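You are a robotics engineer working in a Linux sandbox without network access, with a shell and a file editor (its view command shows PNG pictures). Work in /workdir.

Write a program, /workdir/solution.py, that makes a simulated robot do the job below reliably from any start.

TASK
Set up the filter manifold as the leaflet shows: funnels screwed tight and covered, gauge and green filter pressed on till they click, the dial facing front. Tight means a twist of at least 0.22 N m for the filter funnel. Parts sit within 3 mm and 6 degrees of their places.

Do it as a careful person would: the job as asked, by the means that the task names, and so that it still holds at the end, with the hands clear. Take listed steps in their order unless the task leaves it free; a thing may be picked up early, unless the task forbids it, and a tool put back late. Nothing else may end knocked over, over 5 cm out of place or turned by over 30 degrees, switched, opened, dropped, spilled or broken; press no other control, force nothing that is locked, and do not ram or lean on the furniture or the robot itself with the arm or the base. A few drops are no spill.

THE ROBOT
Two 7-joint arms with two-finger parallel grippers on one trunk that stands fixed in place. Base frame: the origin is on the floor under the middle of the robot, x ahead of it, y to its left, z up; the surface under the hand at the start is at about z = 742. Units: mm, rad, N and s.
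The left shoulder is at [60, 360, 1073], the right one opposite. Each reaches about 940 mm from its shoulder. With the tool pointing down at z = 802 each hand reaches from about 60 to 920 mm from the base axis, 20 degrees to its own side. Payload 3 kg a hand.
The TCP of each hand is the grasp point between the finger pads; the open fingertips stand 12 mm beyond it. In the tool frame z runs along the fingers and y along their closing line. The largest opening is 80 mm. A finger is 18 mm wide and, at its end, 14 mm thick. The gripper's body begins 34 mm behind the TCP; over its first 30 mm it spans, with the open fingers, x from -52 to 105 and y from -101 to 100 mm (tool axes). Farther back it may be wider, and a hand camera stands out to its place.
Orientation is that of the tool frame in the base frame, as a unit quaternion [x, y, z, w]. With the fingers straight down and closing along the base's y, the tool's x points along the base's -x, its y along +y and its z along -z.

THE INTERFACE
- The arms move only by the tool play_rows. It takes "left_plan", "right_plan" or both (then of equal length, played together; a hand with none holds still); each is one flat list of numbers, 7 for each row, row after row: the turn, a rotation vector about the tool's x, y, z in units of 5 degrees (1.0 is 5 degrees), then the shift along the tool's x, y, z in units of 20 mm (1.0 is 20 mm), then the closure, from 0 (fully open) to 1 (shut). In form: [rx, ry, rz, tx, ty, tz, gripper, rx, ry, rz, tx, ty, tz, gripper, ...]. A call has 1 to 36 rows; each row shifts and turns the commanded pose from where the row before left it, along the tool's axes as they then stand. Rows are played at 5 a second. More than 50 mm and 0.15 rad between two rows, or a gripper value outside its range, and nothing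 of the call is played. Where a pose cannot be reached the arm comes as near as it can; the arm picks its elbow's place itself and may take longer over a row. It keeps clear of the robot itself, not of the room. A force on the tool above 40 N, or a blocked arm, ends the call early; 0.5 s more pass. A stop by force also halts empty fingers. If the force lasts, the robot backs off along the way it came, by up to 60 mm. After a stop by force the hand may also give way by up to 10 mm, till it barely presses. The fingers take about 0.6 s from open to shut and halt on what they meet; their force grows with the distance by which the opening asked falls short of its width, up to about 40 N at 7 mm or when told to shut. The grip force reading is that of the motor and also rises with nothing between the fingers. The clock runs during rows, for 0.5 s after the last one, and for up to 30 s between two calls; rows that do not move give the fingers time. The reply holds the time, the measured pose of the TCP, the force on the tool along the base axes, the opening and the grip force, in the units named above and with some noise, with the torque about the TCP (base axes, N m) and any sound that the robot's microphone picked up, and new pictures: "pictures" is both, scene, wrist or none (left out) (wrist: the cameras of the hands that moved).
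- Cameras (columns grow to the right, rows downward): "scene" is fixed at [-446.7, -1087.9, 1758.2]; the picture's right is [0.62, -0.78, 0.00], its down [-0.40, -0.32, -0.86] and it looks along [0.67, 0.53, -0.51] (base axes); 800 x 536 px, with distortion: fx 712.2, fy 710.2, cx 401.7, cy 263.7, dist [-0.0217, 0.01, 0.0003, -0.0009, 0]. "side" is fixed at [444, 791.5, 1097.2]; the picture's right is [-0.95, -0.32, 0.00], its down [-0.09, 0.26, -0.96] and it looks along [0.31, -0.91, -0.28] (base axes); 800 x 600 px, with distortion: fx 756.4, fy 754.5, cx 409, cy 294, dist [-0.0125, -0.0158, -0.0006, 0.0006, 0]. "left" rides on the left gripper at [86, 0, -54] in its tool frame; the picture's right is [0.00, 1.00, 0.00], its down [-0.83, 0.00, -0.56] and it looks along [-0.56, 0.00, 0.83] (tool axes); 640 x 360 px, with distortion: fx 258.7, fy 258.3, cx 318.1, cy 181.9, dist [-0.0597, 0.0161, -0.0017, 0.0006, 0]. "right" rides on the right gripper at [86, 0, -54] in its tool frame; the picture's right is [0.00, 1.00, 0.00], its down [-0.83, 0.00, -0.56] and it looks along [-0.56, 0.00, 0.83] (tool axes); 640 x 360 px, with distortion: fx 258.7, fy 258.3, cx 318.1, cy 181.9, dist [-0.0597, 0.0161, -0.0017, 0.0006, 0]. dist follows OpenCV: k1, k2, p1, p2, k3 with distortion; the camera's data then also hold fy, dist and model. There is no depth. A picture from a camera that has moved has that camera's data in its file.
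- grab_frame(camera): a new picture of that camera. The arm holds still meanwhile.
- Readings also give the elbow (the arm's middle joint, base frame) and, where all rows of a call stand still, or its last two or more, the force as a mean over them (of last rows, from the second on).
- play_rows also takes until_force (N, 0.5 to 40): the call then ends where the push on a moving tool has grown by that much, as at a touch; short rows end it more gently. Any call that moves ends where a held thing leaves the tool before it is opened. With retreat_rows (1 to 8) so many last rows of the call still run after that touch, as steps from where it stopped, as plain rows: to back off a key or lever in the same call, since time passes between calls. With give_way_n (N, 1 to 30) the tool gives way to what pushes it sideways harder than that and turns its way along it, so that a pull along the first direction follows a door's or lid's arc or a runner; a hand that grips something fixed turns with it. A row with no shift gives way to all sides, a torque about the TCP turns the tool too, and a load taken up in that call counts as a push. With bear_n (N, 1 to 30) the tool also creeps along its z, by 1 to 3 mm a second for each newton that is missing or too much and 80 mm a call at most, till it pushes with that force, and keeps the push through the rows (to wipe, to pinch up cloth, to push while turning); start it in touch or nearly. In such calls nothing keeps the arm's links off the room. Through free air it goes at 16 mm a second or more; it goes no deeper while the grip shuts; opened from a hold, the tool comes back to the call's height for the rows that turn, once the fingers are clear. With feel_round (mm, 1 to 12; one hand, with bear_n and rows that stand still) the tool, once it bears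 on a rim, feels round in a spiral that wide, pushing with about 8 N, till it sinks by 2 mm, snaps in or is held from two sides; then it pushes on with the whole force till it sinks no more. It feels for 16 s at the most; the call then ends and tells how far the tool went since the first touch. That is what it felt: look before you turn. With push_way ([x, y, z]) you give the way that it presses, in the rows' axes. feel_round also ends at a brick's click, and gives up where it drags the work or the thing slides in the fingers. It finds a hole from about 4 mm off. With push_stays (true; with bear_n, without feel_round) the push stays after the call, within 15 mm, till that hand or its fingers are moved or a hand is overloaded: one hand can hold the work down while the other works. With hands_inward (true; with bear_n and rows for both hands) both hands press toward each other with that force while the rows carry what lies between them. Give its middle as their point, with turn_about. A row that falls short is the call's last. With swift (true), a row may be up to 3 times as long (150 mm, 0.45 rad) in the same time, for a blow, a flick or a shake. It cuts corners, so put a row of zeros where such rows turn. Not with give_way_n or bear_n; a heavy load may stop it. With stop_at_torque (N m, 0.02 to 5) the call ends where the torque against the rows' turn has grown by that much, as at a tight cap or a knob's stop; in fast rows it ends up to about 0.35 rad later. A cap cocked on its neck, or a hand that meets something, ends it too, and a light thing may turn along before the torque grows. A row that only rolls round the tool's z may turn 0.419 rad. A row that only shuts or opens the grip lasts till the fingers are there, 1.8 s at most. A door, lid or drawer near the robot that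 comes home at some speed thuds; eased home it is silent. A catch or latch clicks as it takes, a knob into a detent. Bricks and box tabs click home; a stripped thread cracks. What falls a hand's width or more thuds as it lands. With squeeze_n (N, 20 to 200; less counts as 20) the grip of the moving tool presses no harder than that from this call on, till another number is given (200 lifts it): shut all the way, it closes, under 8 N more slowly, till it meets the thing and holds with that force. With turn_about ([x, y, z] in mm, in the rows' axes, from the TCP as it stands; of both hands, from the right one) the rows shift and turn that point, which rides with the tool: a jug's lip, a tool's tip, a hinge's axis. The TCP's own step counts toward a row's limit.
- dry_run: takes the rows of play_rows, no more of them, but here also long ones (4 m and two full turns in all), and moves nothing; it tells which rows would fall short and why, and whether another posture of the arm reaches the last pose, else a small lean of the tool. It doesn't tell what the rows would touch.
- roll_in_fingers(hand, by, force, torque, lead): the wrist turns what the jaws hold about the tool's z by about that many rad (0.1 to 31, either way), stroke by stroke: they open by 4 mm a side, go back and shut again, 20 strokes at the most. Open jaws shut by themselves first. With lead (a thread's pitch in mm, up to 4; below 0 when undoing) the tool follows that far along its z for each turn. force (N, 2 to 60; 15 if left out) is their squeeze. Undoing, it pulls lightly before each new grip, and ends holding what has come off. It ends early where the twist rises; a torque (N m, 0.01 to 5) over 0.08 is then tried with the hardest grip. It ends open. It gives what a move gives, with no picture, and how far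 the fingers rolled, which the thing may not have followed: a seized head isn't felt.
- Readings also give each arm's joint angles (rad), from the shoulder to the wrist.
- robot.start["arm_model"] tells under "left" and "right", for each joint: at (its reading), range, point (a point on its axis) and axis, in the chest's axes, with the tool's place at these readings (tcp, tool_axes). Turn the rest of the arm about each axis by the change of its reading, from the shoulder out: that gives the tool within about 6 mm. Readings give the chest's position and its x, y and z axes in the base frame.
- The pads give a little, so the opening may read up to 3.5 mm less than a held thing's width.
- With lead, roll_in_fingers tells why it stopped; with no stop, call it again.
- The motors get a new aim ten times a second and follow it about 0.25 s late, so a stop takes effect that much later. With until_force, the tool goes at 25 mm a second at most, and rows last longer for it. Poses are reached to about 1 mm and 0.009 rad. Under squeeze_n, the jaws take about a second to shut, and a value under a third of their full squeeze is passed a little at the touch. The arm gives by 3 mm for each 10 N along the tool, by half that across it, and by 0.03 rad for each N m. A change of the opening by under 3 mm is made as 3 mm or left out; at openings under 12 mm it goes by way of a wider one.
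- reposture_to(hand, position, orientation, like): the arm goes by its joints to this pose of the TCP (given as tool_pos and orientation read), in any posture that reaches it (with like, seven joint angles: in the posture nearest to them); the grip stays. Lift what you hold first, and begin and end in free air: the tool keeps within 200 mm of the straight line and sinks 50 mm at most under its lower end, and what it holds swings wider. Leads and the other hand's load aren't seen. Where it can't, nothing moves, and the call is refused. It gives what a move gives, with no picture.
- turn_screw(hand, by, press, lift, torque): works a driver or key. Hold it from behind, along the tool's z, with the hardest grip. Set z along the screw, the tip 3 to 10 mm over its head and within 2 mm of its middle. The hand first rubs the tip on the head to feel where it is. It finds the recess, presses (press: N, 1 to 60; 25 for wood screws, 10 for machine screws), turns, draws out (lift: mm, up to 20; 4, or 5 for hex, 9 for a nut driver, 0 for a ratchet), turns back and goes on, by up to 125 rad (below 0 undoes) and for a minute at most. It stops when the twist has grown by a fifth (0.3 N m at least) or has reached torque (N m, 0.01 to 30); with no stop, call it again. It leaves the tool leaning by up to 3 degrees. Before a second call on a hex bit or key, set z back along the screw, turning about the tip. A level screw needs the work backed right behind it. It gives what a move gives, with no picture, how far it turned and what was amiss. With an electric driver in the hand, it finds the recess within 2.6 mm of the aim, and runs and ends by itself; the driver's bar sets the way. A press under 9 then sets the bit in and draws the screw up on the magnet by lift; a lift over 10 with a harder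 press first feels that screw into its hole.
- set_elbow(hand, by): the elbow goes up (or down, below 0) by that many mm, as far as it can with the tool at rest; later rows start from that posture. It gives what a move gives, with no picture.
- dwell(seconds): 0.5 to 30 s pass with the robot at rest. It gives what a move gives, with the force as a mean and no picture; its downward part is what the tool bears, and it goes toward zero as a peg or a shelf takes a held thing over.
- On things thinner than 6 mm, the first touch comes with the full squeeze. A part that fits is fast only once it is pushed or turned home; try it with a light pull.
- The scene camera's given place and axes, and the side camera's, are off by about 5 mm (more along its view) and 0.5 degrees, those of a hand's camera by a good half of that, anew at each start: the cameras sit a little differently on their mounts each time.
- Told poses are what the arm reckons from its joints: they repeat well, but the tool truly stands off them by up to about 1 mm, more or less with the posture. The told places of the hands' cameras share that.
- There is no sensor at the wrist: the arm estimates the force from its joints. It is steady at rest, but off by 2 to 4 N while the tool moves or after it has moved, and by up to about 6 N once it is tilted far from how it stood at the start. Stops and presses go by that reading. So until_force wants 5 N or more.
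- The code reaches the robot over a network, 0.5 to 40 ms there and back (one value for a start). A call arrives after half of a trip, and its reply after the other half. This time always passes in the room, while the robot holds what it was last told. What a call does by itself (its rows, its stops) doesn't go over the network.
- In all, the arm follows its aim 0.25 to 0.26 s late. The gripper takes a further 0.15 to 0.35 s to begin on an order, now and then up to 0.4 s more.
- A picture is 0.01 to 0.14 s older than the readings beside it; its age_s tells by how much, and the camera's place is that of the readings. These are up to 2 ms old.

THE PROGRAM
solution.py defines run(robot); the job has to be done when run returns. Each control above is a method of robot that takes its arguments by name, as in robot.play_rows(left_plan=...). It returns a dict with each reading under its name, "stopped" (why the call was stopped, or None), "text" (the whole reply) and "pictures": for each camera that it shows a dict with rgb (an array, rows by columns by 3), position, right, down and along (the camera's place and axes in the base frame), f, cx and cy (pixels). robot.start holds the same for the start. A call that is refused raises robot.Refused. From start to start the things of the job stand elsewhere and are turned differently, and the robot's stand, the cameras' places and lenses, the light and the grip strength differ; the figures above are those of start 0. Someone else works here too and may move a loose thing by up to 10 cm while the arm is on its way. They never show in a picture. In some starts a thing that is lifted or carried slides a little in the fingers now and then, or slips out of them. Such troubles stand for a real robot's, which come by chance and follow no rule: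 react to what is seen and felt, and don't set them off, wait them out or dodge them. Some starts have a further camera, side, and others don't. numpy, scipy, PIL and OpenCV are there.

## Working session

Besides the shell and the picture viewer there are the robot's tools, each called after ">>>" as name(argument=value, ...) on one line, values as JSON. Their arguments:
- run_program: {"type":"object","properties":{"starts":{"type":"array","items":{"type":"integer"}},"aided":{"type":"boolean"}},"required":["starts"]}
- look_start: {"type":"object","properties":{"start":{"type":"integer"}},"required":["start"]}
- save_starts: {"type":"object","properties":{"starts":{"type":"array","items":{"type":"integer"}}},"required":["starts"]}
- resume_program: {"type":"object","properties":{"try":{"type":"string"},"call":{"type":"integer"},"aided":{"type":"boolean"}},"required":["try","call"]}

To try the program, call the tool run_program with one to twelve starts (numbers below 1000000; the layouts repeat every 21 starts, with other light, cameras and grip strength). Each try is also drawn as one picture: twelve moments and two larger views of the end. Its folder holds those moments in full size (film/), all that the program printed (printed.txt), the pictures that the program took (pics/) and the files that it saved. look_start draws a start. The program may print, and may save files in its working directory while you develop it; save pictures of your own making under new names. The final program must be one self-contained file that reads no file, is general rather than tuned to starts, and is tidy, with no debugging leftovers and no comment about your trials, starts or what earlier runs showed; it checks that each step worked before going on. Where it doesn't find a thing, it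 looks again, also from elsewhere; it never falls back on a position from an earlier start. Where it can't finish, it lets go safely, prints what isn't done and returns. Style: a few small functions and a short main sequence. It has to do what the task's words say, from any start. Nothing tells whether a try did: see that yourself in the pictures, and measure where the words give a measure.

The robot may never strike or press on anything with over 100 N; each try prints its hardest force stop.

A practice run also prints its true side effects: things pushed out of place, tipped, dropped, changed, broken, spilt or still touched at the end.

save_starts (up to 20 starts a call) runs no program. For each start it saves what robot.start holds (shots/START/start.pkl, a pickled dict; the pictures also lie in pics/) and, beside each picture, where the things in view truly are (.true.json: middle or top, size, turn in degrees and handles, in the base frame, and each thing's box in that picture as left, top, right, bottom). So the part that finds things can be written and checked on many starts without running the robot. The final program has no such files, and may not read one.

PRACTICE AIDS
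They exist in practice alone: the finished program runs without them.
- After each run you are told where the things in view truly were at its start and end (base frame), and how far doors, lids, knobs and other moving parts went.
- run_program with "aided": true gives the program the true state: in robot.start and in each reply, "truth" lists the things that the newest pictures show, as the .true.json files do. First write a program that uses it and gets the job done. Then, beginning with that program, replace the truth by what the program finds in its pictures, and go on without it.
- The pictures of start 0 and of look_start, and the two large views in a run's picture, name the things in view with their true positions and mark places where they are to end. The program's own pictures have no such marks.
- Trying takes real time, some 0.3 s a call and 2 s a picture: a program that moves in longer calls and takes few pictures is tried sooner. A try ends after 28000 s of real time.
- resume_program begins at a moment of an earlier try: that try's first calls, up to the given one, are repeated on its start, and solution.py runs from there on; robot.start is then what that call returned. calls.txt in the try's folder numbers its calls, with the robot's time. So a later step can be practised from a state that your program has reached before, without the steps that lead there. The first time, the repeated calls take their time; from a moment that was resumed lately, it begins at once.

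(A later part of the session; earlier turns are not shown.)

>>> run_program(starts=[400,401,402,403,404,405,406,407,408,409,410,411])

```text
start 400: the program ran to its end; ended at 875 s after 331 calls; force stops 0; side effects: none; picture: runs/037_start400/film.png
truly, at the start (base frame, mm): membrane support middle [649.0, 232.0, 766.0], turned -93.0 degrees; funnel cover middle [611.0, -513.0, 767.0], turned -94.0 degrees; membrane support middle [749.0, 227.0, 766.0], turned -93.0 degrees; funnel cover middle [710.0, -520.0, 767.0], turned -94.0 degrees; membrane support middle [849.0, 221.0, 766.0], turned -93.0 degrees; funnel cover middle [810.0, -527.0, 767.0], turned -94.0 degrees; filter funnel middle [618.0, -403.0, 792.0], turned -94.0 degrees; filter funnel middle [718.0, -410.0, 792.0], turned -94.0 degrees; filter funnel middle [818.0, -417.0, 792.0], turned -94.0 degrees; vacuum gauge middle [678.0, 125.0, 786.0], turned -93.0 degrees; pump guard filter middle [808.0, 118.0, 776.0], turned -93.0 degrees; membrane tray middle [746.0, 172.0, 759.0], turned -93.0 degrees; white plug middle [651.0, 366.0, 756.0], turned -4.0 degrees; red plug middle [684.0, 364.0, 756.0], turned -4.0 degrees; green plug middle [616.0, 369.0, 756.0], turned -4.0 degrees; yellow plug middle [715.0, 362.0, 756.0], turned -4.0 degrees
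truly, at the end (base frame, mm): membrane support middle [796.0, -155.0, 835.0], turned -108.0 degrees; funnel cover middle [790.0, -237.0, 916.0], turned -79.0 degrees; membrane support middle [803.0, -74.0, 835.0], turned -93.0 degrees; funnel cover middle [797.0, -155.0, 916.0], turned -79.0 degrees; membrane support middle [789.0, -236.0, 835.0], turned -128.0 degrees; funnel cover middle [804.0, -73.0, 916.0], turned -79.0 degrees; filter funnel middle [803.0, -73.0, 868.0], turned -36.0 degrees; filter funnel middle [797.0, -155.0, 868.0], turned 4.0 degrees; filter funnel middle [790.0, -237.0, 868.0], turned 15.0 degrees; vacuum gauge middle [809.0, -4.0, 838.0], turned -95.0 degrees; pump guard filter middle [784.0, -307.0, 828.0], turned -58.0 degrees; bench fermenter middle [803.0, 519.0, 831.0], turned -94.0 degrees; green plug middle [616.0, 369.0, 756.0], turned -4.0 degrees; white plug middle [651.0, 366.0, 756.0], turned -4.0 degrees; funnel tray middle [714.0, -465.0, 755.0], turned -94.0 degrees; red plug middle [684.0, 364.0, 756.0], turned -4.0 degrees

start 401: the program ran to its end; ended at 1025 s after 372 calls; force stops 0; side effects: none; picture: runs/037_start401/film.png
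truly, at the start (base frame, mm): membrane support middle [653.0, 192.0, 756.0], turned -95.0 degrees; funnel cover middle [613.0, -556.0, 756.0], turned -96.0 degrees; membrane support middle [753.0, 183.0, 756.0], turned -95.0 degrees; funnel cover middle [712.0, -566.0, 756.0], turned -96.0 degrees; membrane support middle [852.0, 174.0, 756.0], turned -95.0 degrees; funnel cover middle [812.0, -577.0, 756.0], turned -96.0 degrees; filter funnel middle [625.0, -446.0, 782.0], turned -96.0 degrees; filter funnel middle [724.0, -457.0, 782.0], turned -96.0 degrees; filter funnel middle [823.0, -467.0, 782.0], turned -96.0 degrees; vacuum gauge middle [679.0, 84.0, 775.0], turned -95.0 degrees; pump guard filter middle [809.0, 73.0, 766.0], turned -95.0 degrees; membrane tray middle [748.0, 128.0, 748.0], turned -95.0 degrees; green plug middle [650.0, 325.0, 745.0], turned -6.0 degrees; white plug middle [685.0, 322.0, 745.0], turned -6.0 degrees; red plug middle [718.0, 318.0, 745.0], turned -6.0 degrees; yellow plug middle [749.0, 315.0, 745.0], turned -6.0 degrees
truly, at the end (base frame, mm): membrane support middle [818.0, -125.0, 825.0], turned -103.0 degrees; funnel cover middle [819.0, -125.0, 905.0], turned -79.0 degrees; membrane support middle [808.0, -206.0, 825.0], turned -128.0 degrees; funnel cover middle [808.0, -206.0, 905.0], turned -74.0 degrees; membrane support middle [796.0, -287.0, 825.0], turned -67.0 degrees; funnel cover middle [796.0, -287.0, 905.0], turned -73.0 degrees; filter funnel middle [818.0, -125.0, 858.0], turned -43.0 degrees; filter funnel middle [808.0, -206.0, 858.0], turned 9.0 degrees; filter funnel middle [797.0, -287.0, 858.0], turned 30.0 degrees; vacuum gauge middle [827.0, -55.0, 827.0], turned -98.0 degrees; pump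 guard filter middle [788.0, -357.0, 818.0], turned -72.0 degrees; funnel tray middle [718.0, -511.0, 745.0], turned -96.0 degrees; bench fermenter middle [843.0, 469.0, 820.0], turned -96.0 degrees; green plug middle [650.0, 325.0, 745.0], turned -6.0 degrees; white plug middle [685.0, 322.0, 745.0], turned -6.0 degrees; red plug middle [718.0, 318.0, 745.0], turned -6.0 degrees
Looking again: the membrane support is not where it was.
Looking again: the funnel cover slipped out of the fingers.
Looking again: the funnel cover slipped out of the fingers.

start 402: the program ran to its end; ended at 855 s after 316 calls; force stops 0; side effects: none; picture: runs/037_start402/film.png
truly, at the start (base frame, mm): membrane support middle [631.0, 238.0, 760.0], turned -95.0 degrees; funnel cover middle [627.0, -510.0, 760.0], turned -94.0 degrees; membrane support middle [730.0, 228.0, 760.0], turned -95.0 degrees; funnel cover middle [726.0, -517.0, 760.0], turned -94.0 degrees; membrane support middle [830.0, 219.0, 760.0], turned -95.0 degrees; funnel cover middle [826.0, -524.0, 760.0], turned -94.0 degrees; filter funnel middle [635.0, -400.0, 786.0], turned -94.0 degrees; filter funnel middle [734.0, -407.0, 786.0], turned -94.0 degrees; filter funnel middle [834.0, -415.0, 786.0], turned -94.0 degrees; vacuum gauge middle [656.0, 130.0, 779.0], turned -95.0 degrees; pump guard filter middle [785.0, 118.0, 770.0], turned -95.0 degrees; membrane tray middle [725.0, 174.0, 752.0], turned -95.0 degrees; green plug middle [637.0, 372.0, 749.0], turned -3.0 degrees; white plug middle [673.0, 369.0, 749.0], turned -3.0 degrees; red plug middle [705.0, 367.0, 749.0], turned -3.0 degrees; yellow plug middle [736.0, 366.0, 749.0], turned -3.0 degrees
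truly, at the end (base frame, mm): membrane support middle [827.0, -69.0, 829.0], turned -104.0 degrees; funnel cover middle [816.0, -232.0, 909.0], turned -83.0 degrees; membrane support middle [815.0, -232.0, 829.0], turned -124.0 degrees; funnel cover middle [822.0, -150.0, 909.0], turned -83.0 degrees; membrane support middle [821.0, -150.0, 829.0], turned -124.0 degrees; funnel cover middle [828.0, -69.0, 909.0], turned -74.0 degrees; filter funnel middle [827.0, -69.0, 862.0], turned -30.0 degrees; filter funnel middle [821.0, -150.0, 862.0], turned -1.0 degrees; filter funnel middle [816.0, -232.0, 862.0], turned 6.0 degrees; vacuum gauge middle [832.0, 1.0, 831.0], turned -94.0 degrees; pump guard filter middle [811.0, -302.0, 822.0], turned -84.0 degrees; green plug middle [637.0, 372.0, 749.0], turned -3.0 degrees; white plug middle [673.0, 369.0, 749.0], turned -3.0 degrees; bench fermenter middle [823.0, 524.0, 824.0], turned -93.0 degrees; red plug middle [705.0, 367.0, 749.0], turned -3.0 degrees; funnel tray middle [730.0, -462.0, 749.0], turned -94.0 degrees

start 403: the program ran to its end; ended at 840 s after 326 calls; force stops 0; side effects: none; picture: runs/037_start403/film.png
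truly, at the start (base frame, mm): membrane support middle [608.0, 294.0, 760.0], turned -89.0 degrees; funnel cover middle [631.0, -450.0, 760.0], turned -88.0 degrees; membrane support middle [708.0, 295.0, 760.0], turned -89.0 degrees; funnel cover middle [730.0, -446.0, 760.0], turned -88.0 degrees; membrane support middle [808.0, 297.0, 760.0], turned -89.0 degrees; funnel cover middle [830.0, -442.0, 760.0], turned -88.0 degrees; filter funnel middle [626.0, -340.0, 786.0], turned -88.0 degrees; filter funnel middle [726.0, -336.0, 786.0], turned -88.0 degrees; filter funnel middle [826.0, -333.0, 786.0], turned -88.0 degrees; vacuum gauge middle [645.0, 189.0, 779.0], turned -89.0 degrees; pump guard filter middle [775.0, 191.0, 770.0], turned -89.0 degrees; membrane tray middle [709.0, 240.0, 752.0], turned -89.0 degrees; green plug middle [594.0, 434.0, 749.0], turned 1.0 degrees; white plug middle [629.0, 434.0, 749.0], turned 1.0 degrees
truly, at the end (base frame, mm): membrane support middle [818.0, 9.0, 829.0], turned -134.0 degrees; funnel cover middle [818.0, 9.0, 909.0], turned -61.0 degrees; membrane support middle [818.0, -72.0, 829.0], turned -93.0 degrees; funnel cover middle [819.0, -72.0, 909.0], turned -72.0 degrees; membrane support middle [819.0, -154.0, 829.0], turned -109.0 degrees; funnel cover middle [821.0, -154.0, 909.0], turned -76.0 degrees; filter funnel middle [817.0, 10.0, 862.0], turned -23.0 degrees; filter funnel middle [818.0, -72.0, 862.0], turned -3.0 degrees; filter funnel middle [819.0, -154.0, 862.0], turned -8.0 degrees; vacuum gauge middle [816.0, 80.0, 831.0], turned -89.0 degrees; pump guard filter middle [820.0, -224.0, 822.0], turned -64.0 degrees; white plug middle [629.0, 434.0, 749.0], turned 1.0 degrees; red plug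 middle [662.0, 435.0, 749.0], turned 1.0 degrees; green plug middle [594.0, 434.0, 749.0], turned 1.0 degrees; yellow plug middle [693.0, 435.0, 749.0], turned 1.0 degrees; bench fermenter middle [767.0, 600.0, 824.0], turned -89.0 degrees

start 404: the program ran to its end; ended at 982 s after 363 calls; force stops 0; side effects: none; picture: runs/037_start404/film.png
truly, at the start (base frame, mm): membrane support middle [663.0, 263.0, 758.0], turned -90.0 degrees; funnel cover middle [643.0, -494.0, 759.0], turned -92.0 degrees; membrane support middle [763.0, 263.0, 758.0], turned -90.0 degrees; funnel cover middle [743.0, -498.0, 759.0], turned -92.0 degrees; membrane support middle [863.0, 262.0, 758.0], turned -90.0 degrees; funnel cover middle [843.0, -501.0, 759.0], turned -92.0 degrees; filter funnel middle [647.0, -384.0, 784.0], turned -92.0 degrees; filter funnel middle [747.0, -388.0, 784.0], turned -92.0 degrees; filter funnel middle [847.0, -391.0, 784.0], turned -92.0 degrees; vacuum gauge middle [698.0, 158.0, 778.0], turned -90.0 degrees; pump guard filter middle [828.0, 157.0, 768.0], turned -90.0 degrees; green plug middle [618.0, 388.0, 747.0], turned -1.0 degrees; white plug middle [653.0, 388.0, 747.0], turned -1.0 degrees; red plug middle [686.0, 387.0, 747.0], turned -1.0 degrees; yellow plug middle [717.0, 387.0, 747.0], turned -1.0 degrees; membrane tray middle [763.0, 208.0, 751.0], turned -90.0 degrees
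truly, at the end (base frame, mm): membrane support middle [820.0, -208.0, 827.0], turned 160.0 degrees; funnel cover middle [828.0, -44.0, 908.0], turned -74.0 degrees; membrane support middle [826.0, -44.0, 827.0], turned -82.0 degrees; funnel cover middle [825.0, -126.0, 908.0], turned -79.0 degrees; membrane support middle [823.0, -126.0, 827.0], turned -107.0 degrees; funnel cover middle [821.0, -208.0, 908.0], turned -80.0 degrees; filter funnel middle [827.0, -44.0, 860.0], turned -36.0 degrees; filter funnel middle [824.0, -126.0, 860.0], turned -8.0 degrees; filter funnel middle [821.0, -208.0, 860.0], turned -14.0 degrees; vacuum gauge middle [829.0, 26.0, 830.0], turned -92.0 degrees; pump guard filter middle [818.0, -278.0, 820.0], turned -53.0 degrees; bench fermenter middle [797.0, 548.0, 823.0], turned -91.0 degrees; white plug middle [653.0, 388.0, 747.0], turned -1.0 degrees; green plug middle [618.0, 388.0, 747.0], turned -1.0 degrees; red plug middle [686.0, 387.0, 747.0], turned -1.0 degrees; yellow plug middle [717.0, 387.0, 747.0], turned -1.0 degrees
Looking again: the membrane support slipped out of the fingers.
Looking again: the membrane support slipped out of the fingers.

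start 405: the program ran to its end; ended at 984 s after 364 calls; force stops 0; side effects: none; picture: runs/037_start405/film.png
truly, at the start (base frame, mm): membrane support middle [612.0, 303.0, 759.0], turned -86.0 degrees; funnel cover middle [652.0, -439.0, 759.0], turned -87.0 degrees; membrane support middle [711.0, 310.0, 759.0], turned -86.0 degrees; funnel cover middle [752.0, -434.0, 759.0], turned -87.0 degrees; membrane support middle [811.0, 318.0, 759.0], turned -86.0 degrees; funnel cover middle [852.0, -430.0, 759.0], turned -87.0 degrees; filter funnel middle [647.0, -329.0, 785.0], turned -87.0 degrees; filter funnel middle [747.0, -324.0, 785.0], turned -87.0 degrees; filter funnel middle [847.0, -320.0, 785.0], turned -87.0 degrees; vacuum gauge middle [655.0, 201.0, 778.0], turned -86.0 degrees; pump guard filter middle [784.0, 211.0, 769.0], turned -86.0 degrees; white plug middle [612.0, 440.0, 748.0], turned 2.0 degrees; green plug middle [577.0, 439.0, 748.0], turned 2.0 degrees; red plug middle [645.0, 441.0, 748.0], turned 2.0 degrees; membrane tray middle [716.0, 255.0, 751.0], turned -86.0 degrees; yellow plug middle [676.0, 442.0, 748.0], turned 2.0 degrees
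truly, at the end (base frame, mm): membrane support middle [811.0, 18.0, 828.0], turned -129.0 degrees; funnel cover middle [811.0, 18.0, 908.0], turned -64.0 degrees; membrane support middle [812.0, -145.0, 828.0], turned -75.0 degrees; funnel cover middle [812.0, -64.0, 908.0], turned -72.0 degrees; membrane support middle [811.0, -63.0, 828.0], turned -99.0 degrees; funnel cover middle [813.0, -145.0, 908.0], turned -76.0 degrees; filter funnel middle [810.0, 19.0, 861.0], turned -23.0 degrees; filter funnel middle [811.0, -63.0, 861.0], turned 1.0 degrees; filter funnel middle [812.0, -145.0, 861.0], turned 30.0 degrees; vacuum gauge middle [809.0, 89.0, 831.0], turned -89.0 degrees; pump guard filter middle [813.0, -215.0, 821.0], turned -55.0 degrees; red plug middle [645.0, 441.0, 748.0], turned 2.0 degrees; white plug middle [612.0, 440.0, 748.0], turned 2.0 degrees; yellow plug middle [676.0, 442.0, 748.0], turned 2.0 degrees; bench fermenter middle [747.0, 608.0, 823.0], turned -88.0 degrees; green plug middle [577.0, 439.0, 748.0], turned 2.0 degrees

start 406: the program ran to its end; ended at 968 s after 357 calls; force stops 0; side effects: none; picture: runs/037_start406/film.png
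truly, at the start (base frame, mm): membrane support middle [651.0, 259.0, 749.0], turned -96.0 degrees; funnel cover middle [648.0, -498.0, 749.0], turned -93.0 degrees; membrane support middle [750.0, 248.0, 749.0], turned -96.0 degrees; funnel cover middle [748.0, -502.0, 749.0], turned -93.0 degrees; membrane support middle [849.0, 237.0, 749.0], turned -96.0 degrees; funnel cover middle [848.0, -507.0, 749.0], turned -93.0 degrees; filter funnel middle [653.0, -388.0, 775.0], turned -93.0 degrees; filter funnel middle [753.0, -392.0, 775.0], turned -93.0 degrees; filter funnel middle [853.0, -397.0, 775.0], turned -93.0 degrees; vacuum gauge middle [674.0, 151.0, 768.0], turned -96.0 degrees; pump guard filter middle [803.0, 136.0, 759.0], turned -96.0 degrees; green plug middle [632.0, 384.0, 738.0], turned -3.0 degrees; white plug middle [667.0, 382.0, 738.0], turned -3.0 degrees; red plug middle [700.0, 381.0, 738.0], turned -3.0 degrees; membrane tray middle [744.0, 193.0, 741.0], turned -96.0 degrees; yellow plug middle [731.0, 380.0, 738.0], turned -3.0 degrees
truly, at the end (base frame, mm): membrane support middle [830.0, -54.0, 818.0], turned -19.0 degrees; funnel cover middle [830.0, -54.0, 898.0], turned -76.0 degrees; membrane support middle [824.0, -136.0, 818.0], turned -55.0 degrees; funnel cover middle [824.0, -135.0, 898.0], turned -81.0 degrees; membrane support middle [819.0, -218.0, 818.0], turned -64.0 degrees; funnel cover middle [821.0, -218.0, 898.0], turned -81.0 degrees; filter funnel middle [829.0, -54.0, 851.0], turned -31.0 degrees; filter funnel middle [824.0, -136.0, 851.0], turned -3.0 degrees; filter funnel middle [820.0, -218.0, 851.0], turned 26.0 degrees; vacuum gauge middle [833.0, 16.0, 821.0], turned -93.0 degrees; pump guard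 filter middle [816.0, -287.0, 811.0], turned 23.0 degrees; green plug middle [632.0, 384.0, 738.0], turned -3.0 degrees; white plug middle [667.0, 382.0, 738.0], turned -3.0 degrees; bench fermenter middle [815.0, 539.0, 813.0], turned -93.0 degrees; red plug middle [700.0, 381.0, 738.0], turned -3.0 degrees; yellow plug middle [731.0, 380.0, 738.0], turned -3.0 degrees
Looking again: the green filter is not where it was.

start 407: the program ran to its end; ended at 935 s after 361 calls; force stops 0; side effects: none; picture: runs/037_start407/film.png
truly, at the start (base frame, mm): membrane support middle [651.0, 291.0, 756.0], turned -90.0 degrees; funnel cover middle [645.0, -462.0, 757.0], turned -89.0 degrees; membrane support middle [751.0, 292.0, 756.0], turned -90.0 degrees; funnel cover middle [745.0, -461.0, 757.0], turned -89.0 degrees; membrane support middle [851.0, 292.0, 756.0], turned -90.0 degrees; funnel cover middle [845.0, -460.0, 757.0], turned -89.0 degrees; filter funnel middle [644.0, -352.0, 782.0], turned -89.0 degrees; filter funnel middle [744.0, -351.0, 782.0], turned -89.0 degrees; filter funnel middle [844.0, -350.0, 782.0], turned -89.0 degrees; vacuum gauge middle [687.0, 187.0, 776.0], turned -90.0 degrees; pump guard filter middle [817.0, 187.0, 766.0], turned -90.0 degrees; filter manifold middle [824.0, -86.0, 783.0], turned -88.0 degrees; membrane tray middle [752.0, 237.0, 749.0], turned -90.0 degrees; green plug middle [592.0, 417.0, 746.0], turned 2.0 degrees; white plug middle [628.0, 418.0, 746.0], turned 2.0 degrees; funnel tray middle [745.0, -406.0, 745.0], turned -89.0 degrees
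truly, at the end (base frame, mm): membrane support middle [820.0, -5.0, 825.0], turned -142.0 degrees; funnel cover middle [820.0, -5.0, 906.0], turned -56.0 degrees; membrane support middle [822.0, -86.0, 825.0], turned -98.0 degrees; funnel cover middle [823.0, -86.0, 906.0], turned -73.0 degrees; membrane support middle [824.0, -168.0, 825.0], turned -74.0 degrees; funnel cover middle [825.0, -168.0, 906.0], turned -24.0 degrees; filter funnel middle [820.0, -4.0, 858.0], turned -25.0 degrees; filter funnel middle [822.0, -86.0, 858.0], turned -4.0 degrees; filter funnel middle [824.0, -168.0, 858.0], turned -21.0 degrees; vacuum gauge middle [818.0, 66.0, 828.0], turned -88.0 degrees; pump guard filter middle [827.0, -238.0, 818.0], turned -49.0 degrees; white plug middle [628.0, 418.0, 746.0], turned 2.0 degrees; red plug middle [661.0, 419.0, 746.0], turned 2.0 degrees; bench fermenter middle [764.0, 586.0, 821.0], turned -88.0 degrees; green plug middle [592.0, 417.0, 746.0], turned 2.0 degrees; yellow plug middle [691.0, 420.0, 746.0], turned 2.0 degrees
Looking again: the funnel cover slipped out of the fingers.

start 408: the program ran to its end; ended at 934 s after 348 calls; force stops 0; side effects: none; picture: runs/037_start408/film.png
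truly, at the start (base frame, mm): membrane support middle [662.0, 272.0, 767.0], turned -92.0 degrees; funnel cover middle [645.0, -480.0, 767.0], turned -91.0 degrees; membrane support middle [762.0, 269.0, 767.0], turned -92.0 degrees; funnel cover middle [745.0, -482.0, 767.0], turned -91.0 degrees; membrane support middle [862.0, 265.0, 767.0], turned -92.0 degrees; funnel cover middle [845.0, -484.0, 767.0], turned -91.0 degrees; filter funnel middle [648.0, -370.0, 793.0], turned -91.0 degrees; filter funnel middle [748.0, -372.0, 793.0], turned -91.0 degrees; filter funnel middle [848.0, -374.0, 793.0], turned -91.0 degrees; vacuum gauge middle [693.0, 166.0, 786.0], turned -92.0 degrees; pump guard filter middle [823.0, 162.0, 777.0], turned -92.0 degrees; filter manifold middle [813.0, -114.0, 794.0], turned -91.0 degrees; green plug middle [608.0, 401.0, 756.0], turned -1.0 degrees; white plug middle [643.0, 400.0, 756.0], turned -1.0 degrees; red plug middle [676.0, 399.0, 756.0], turned -1.0 degrees; membrane tray middle [760.0, 214.0, 759.0], turned -92.0 degrees
truly, at the end (base frame, mm): membrane support middle [814.0, -34.0, 836.0], turned -98.0 degrees; funnel cover middle [810.0, -197.0, 916.0], turned -73.0 degrees; membrane support middle [811.0, -115.0, 836.0], turned -108.0 degrees; funnel cover middle [815.0, -33.0, 916.0], turned -68.0 degrees; membrane support middle [809.0, -197.0, 836.0], turned -108.0 degrees; funnel cover middle [813.0, -115.0, 916.0], turned -73.0 degrees; filter funnel middle [814.0, -33.0, 869.0], turned -29.0 degrees; filter funnel middle [812.0, -115.0, 869.0], turned -1.0 degrees; filter funnel middle [809.0, -197.0, 869.0], turned 26.0 degrees; vacuum gauge middle [816.0, 37.0, 838.0], turned -92.0 degrees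; pump guard filter middle [807.0, -267.0, 829.0], turned -49.0 degrees; bench fermenter middle [787.0, 560.0, 831.0], turned -91.0 degrees; white plug middle [643.0, 400.0, 756.0], turned -1.0 degrees; green plug middle [608.0, 401.0, 756.0], turned -1.0 degrees; red plug middle [676.0, 399.0, 756.0], turned -1.0 degrees; yellow plug middle [707.0, 399.0, 756.0], turned -1.0 degrees
Looking again: the funnel cover slipped out of the fingers.

start 409: the program ran to its end; ended at 862 s after 324 calls; force stops 0; side effects: none; picture: runs/037_start409/film.png
truly, at the start (base frame, mm): membrane support middle [663.0, 245.0, 762.0], turned -97.0 degrees; funnel cover middle [597.0, -506.0, 763.0], turned -96.0 degrees; membrane support middle [763.0, 233.0, 762.0], turned -97.0 degrees; funnel cover middle [696.0, -517.0, 763.0], turned -96.0 degrees; membrane support middle [862.0, 220.0, 762.0], turned -97.0 degrees; funnel cover middle [796.0, -528.0, 763.0], turned -96.0 degrees; filter funnel middle [609.0, -397.0, 788.0], turned -96.0 degrees; filter funnel middle [709.0, -408.0, 788.0], turned -96.0 degrees; filter funnel middle [808.0, -419.0, 788.0], turned -96.0 degrees; vacuum gauge middle [685.0, 137.0, 782.0], turned -97.0 degrees; pump guard filter middle [814.0, 120.0, 772.0], turned -97.0 degrees; green plug middle [633.0, 373.0, 752.0], turned -5.0 degrees; filter manifold middle [803.0, -155.0, 789.0], turned -95.0 degrees; white plug middle [669.0, 369.0, 752.0], turned -5.0 degrees; membrane tray middle [756.0, 178.0, 755.0], turned -97.0 degrees; red plug middle [701.0, 366.0, 752.0], turned -5.0 degrees
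truly, at the end (base frame, mm): membrane support middle [802.0, -154.0, 831.0], turned -119.0 degrees; funnel cover middle [796.0, -236.0, 912.0], turned -87.0 degrees; membrane support middle [811.0, -73.0, 831.0], turned -94.0 degrees; funnel cover middle [803.0, -155.0, 912.0], turned -83.0 degrees; membrane support middle [794.0, -236.0, 831.0], turned -117.0 degrees; funnel cover middle [811.0, -73.0, 912.0], turned -77.0 degrees; filter funnel middle [811.0, -73.0, 864.0], turned -41.0 degrees; filter funnel middle [803.0, -154.0, 864.0], turned -1.0 degrees; filter funnel middle [794.0, -236.0, 864.0], turned 4.0 degrees; vacuum gauge middle [818.0, -3.0, 834.0], turned -96.0 degrees; pump guard filter middle [787.0, -306.0, 824.0], turned -67.0 degrees; green plug middle [633.0, 373.0, 752.0], turned -5.0 degrees; funnel tray middle [703.0, -463.0, 751.0], turned -96.0 degrees; white plug middle [669.0, 369.0, 752.0], turned -5.0 degrees; bench fermenter middle [823.0, 519.0, 827.0], turned -95.0 degrees; red plug middle [701.0, 366.0, 752.0], turned -5.0 degrees

start 410: the program ran to its end; ended at 873 s after 334 calls; force stops 0; side effects: none; picture: runs/037_start410/film.png
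truly, at the start (base frame, mm): membrane support middle [648.0, 280.0, 754.0], turned -94.0 degrees; funnel cover middle [630.0, -480.0, 754.0], turned -91.0 degrees; membrane support middle [747.0, 272.0, 754.0], turned -94.0 degrees; funnel cover middle [730.0, -481.0, 754.0], turned -91.0 degrees; membrane support middle [847.0, 265.0, 754.0], turned -94.0 degrees; funnel cover middle [830.0, -483.0, 754.0], turned -91.0 degrees; filter funnel middle [632.0, -370.0, 780.0], turned -91.0 degrees; filter funnel middle [732.0, -371.0, 780.0], turned -91.0 degrees; filter funnel middle [832.0, -373.0, 780.0], turned -91.0 degrees; vacuum gauge middle [675.0, 172.0, 773.0], turned -94.0 degrees; pump guard filter middle [805.0, 163.0, 764.0], turned -94.0 degrees; membrane tray middle [743.0, 218.0, 746.0], turned -94.0 degrees; green plug middle [610.0, 404.0, 743.0], turned -1.0 degrees; white plug middle [646.0, 403.0, 743.0], turned -1.0 degrees; red plug middle [679.0, 402.0, 743.0], turned -1.0 degrees; filter manifold middle [813.0, -112.0, 781.0], turned -91.0 degrees
truly, at the end (base frame, mm): membrane support middle [816.0, -32.0, 823.0], turned -106.0 degrees; funnel cover middle [811.0, -195.0, 903.0], turned -78.0 degrees; membrane support middle [812.0, -114.0, 823.0], turned -92.0 degrees; funnel cover middle [816.0, -31.0, 903.0], turned -68.0 degrees; membrane support middle [810.0, -196.0, 823.0], turned -71.0 degrees; funnel cover middle [812.0, -114.0, 903.0], turned -78.0 degrees; filter funnel middle [815.0, -32.0, 856.0], turned -31.0 degrees; filter funnel middle [813.0, -113.0, 856.0], turned 1.0 degrees; filter funnel middle [810.0, -195.0, 856.0], turned -4.0 degrees; vacuum gauge middle [818.0, 38.0, 826.0], turned -92.0 degrees;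 pump guard filter middle [808.0, -265.0, 816.0], turned -60.0 degrees; white plug middle [646.0, 403.0, 743.0], turned -1.0 degrees; green plug middle [610.0, 404.0, 743.0], turned -1.0 degrees; red plug middle [679.0, 402.0, 743.0], turned -1.0 degrees; bench fermenter middle [791.0, 562.0, 818.0], turned -91.0 degrees; yellow plug middle [709.0, 401.0, 743.0], turned -1.0 degrees

start 411: the program ran to its end; ended at 869 s after 333 calls; force stops 0; side effects: none; picture: runs/037_start411/film.png
truly, at the start (base frame, mm): membrane support middle [634.0, 321.0, 752.0], turned -92.0 degrees; funnel cover middle [659.0, -435.0, 752.0], turned -88.0 degrees; membrane support middle [734.0, 318.0, 752.0], turned -92.0 degrees; funnel cover middle [759.0, -432.0, 752.0], turned -88.0 degrees; membrane support middle [834.0, 314.0, 752.0], turned -92.0 degrees; funnel cover middle [859.0, -429.0, 752.0], turned -88.0 degrees; filter funnel middle [656.0, -325.0, 778.0], turned -88.0 degrees; filter funnel middle [756.0, -322.0, 778.0], turned -88.0 degrees; filter funnel middle [856.0, -319.0, 778.0], turned -88.0 degrees; vacuum gauge middle [665.0, 215.0, 771.0], turned -92.0 degrees; pump guard filter middle [795.0, 211.0, 762.0], turned -92.0 degrees; green plug middle [578.0, 443.0, 741.0], turned 2.0 degrees; white plug middle [614.0, 444.0, 741.0], turned 2.0 degrees; red plug middle [647.0, 445.0, 741.0], turned 2.0 degrees; filter manifold middle [809.0, -61.0, 779.0], turned -88.0 degrees; yellow plug middle [677.0, 446.0, 741.0], turned 2.0 degrees
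truly, at the end (base frame, mm): membrane support middle [809.0, -144.0, 821.0], turned -122.0 degrees; funnel cover middle [807.0, 20.0, 901.0], turned -62.0 degrees; membrane support middle [807.0, -63.0, 821.0], turned -110.0 degrees; funnel cover middle [808.0, -62.0, 901.0], turned -72.0 degrees; membrane support middle [807.0, 19.0, 821.0], turned -125.0 degrees; funnel cover middle [809.0, -144.0, 901.0], turned -82.0 degrees; filter funnel middle [806.0, 20.0, 854.0], turned -24.0 degrees; filter funnel middle [807.0, -62.0, 854.0], turned 1.0 degrees; filter funnel middle [809.0, -144.0, 854.0], turned 12.0 degrees; vacuum gauge middle [805.0, 90.0, 823.0], turned -89.0 degrees; pump guard filter middle [810.0, -214.0, 814.0], turned -56.0 degrees; red plug middle [647.0, 445.0, 741.0], turned 2.0 degrees; white plug middle [614.0, 444.0, 741.0], turned 2.0 degrees; yellow plug middle [677.0, 446.0, 741.0], turned 2.0 degrees; green plug middle [578.0, 443.0, 741.0], turned 2.0 degrees; blue plug middle [712.0, 447.0, 741.0], turned 2.0 degrees
```

```bash
cd /workdir && python3 - <<'E'
import numpy as np
from PIL import Image, ImageDraw
import glob
print(sorted(glob.glob('runs/037_start400/film/*')))
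ims=[]
for s in range(400,412):
    f=sorted(glob.glob(f'runs/037_start{s}/pics/*_right.png'))[-1]
    im=Image.open(f).convert('RGB').rotate(180).resize((512,288)); ImageDraw.Draw(im).text((4,4),str(s),fill='yellow'); ims.append(np.array(im))
Image.fromarray(np.vstack([np.hstack(ims[i:i+3]) for i in range(0,12,3)])).save('dev/ends037.png')
E
```

```text
['runs/037_start400/film/00_0s.png', 'runs/037_start400/film/01_51s.png', 'runs/037_start400/film/02_84s.png', 'runs/037_start400/film/03_108s.png', 'runs/037_start400/film/04_159s.png', 'runs/037_start400/film/05_201s.png', 'runs/037_start400/film/06_281s.png', 'runs/037_start400/film/07_350s.png', 'runs/037_start400/film/08_489s.png', 'runs/037_start400/film/09_606s.png', 'runs/037_start400/film/10_801s.png', 'runs/037_start400/film/11_875s.png']
```

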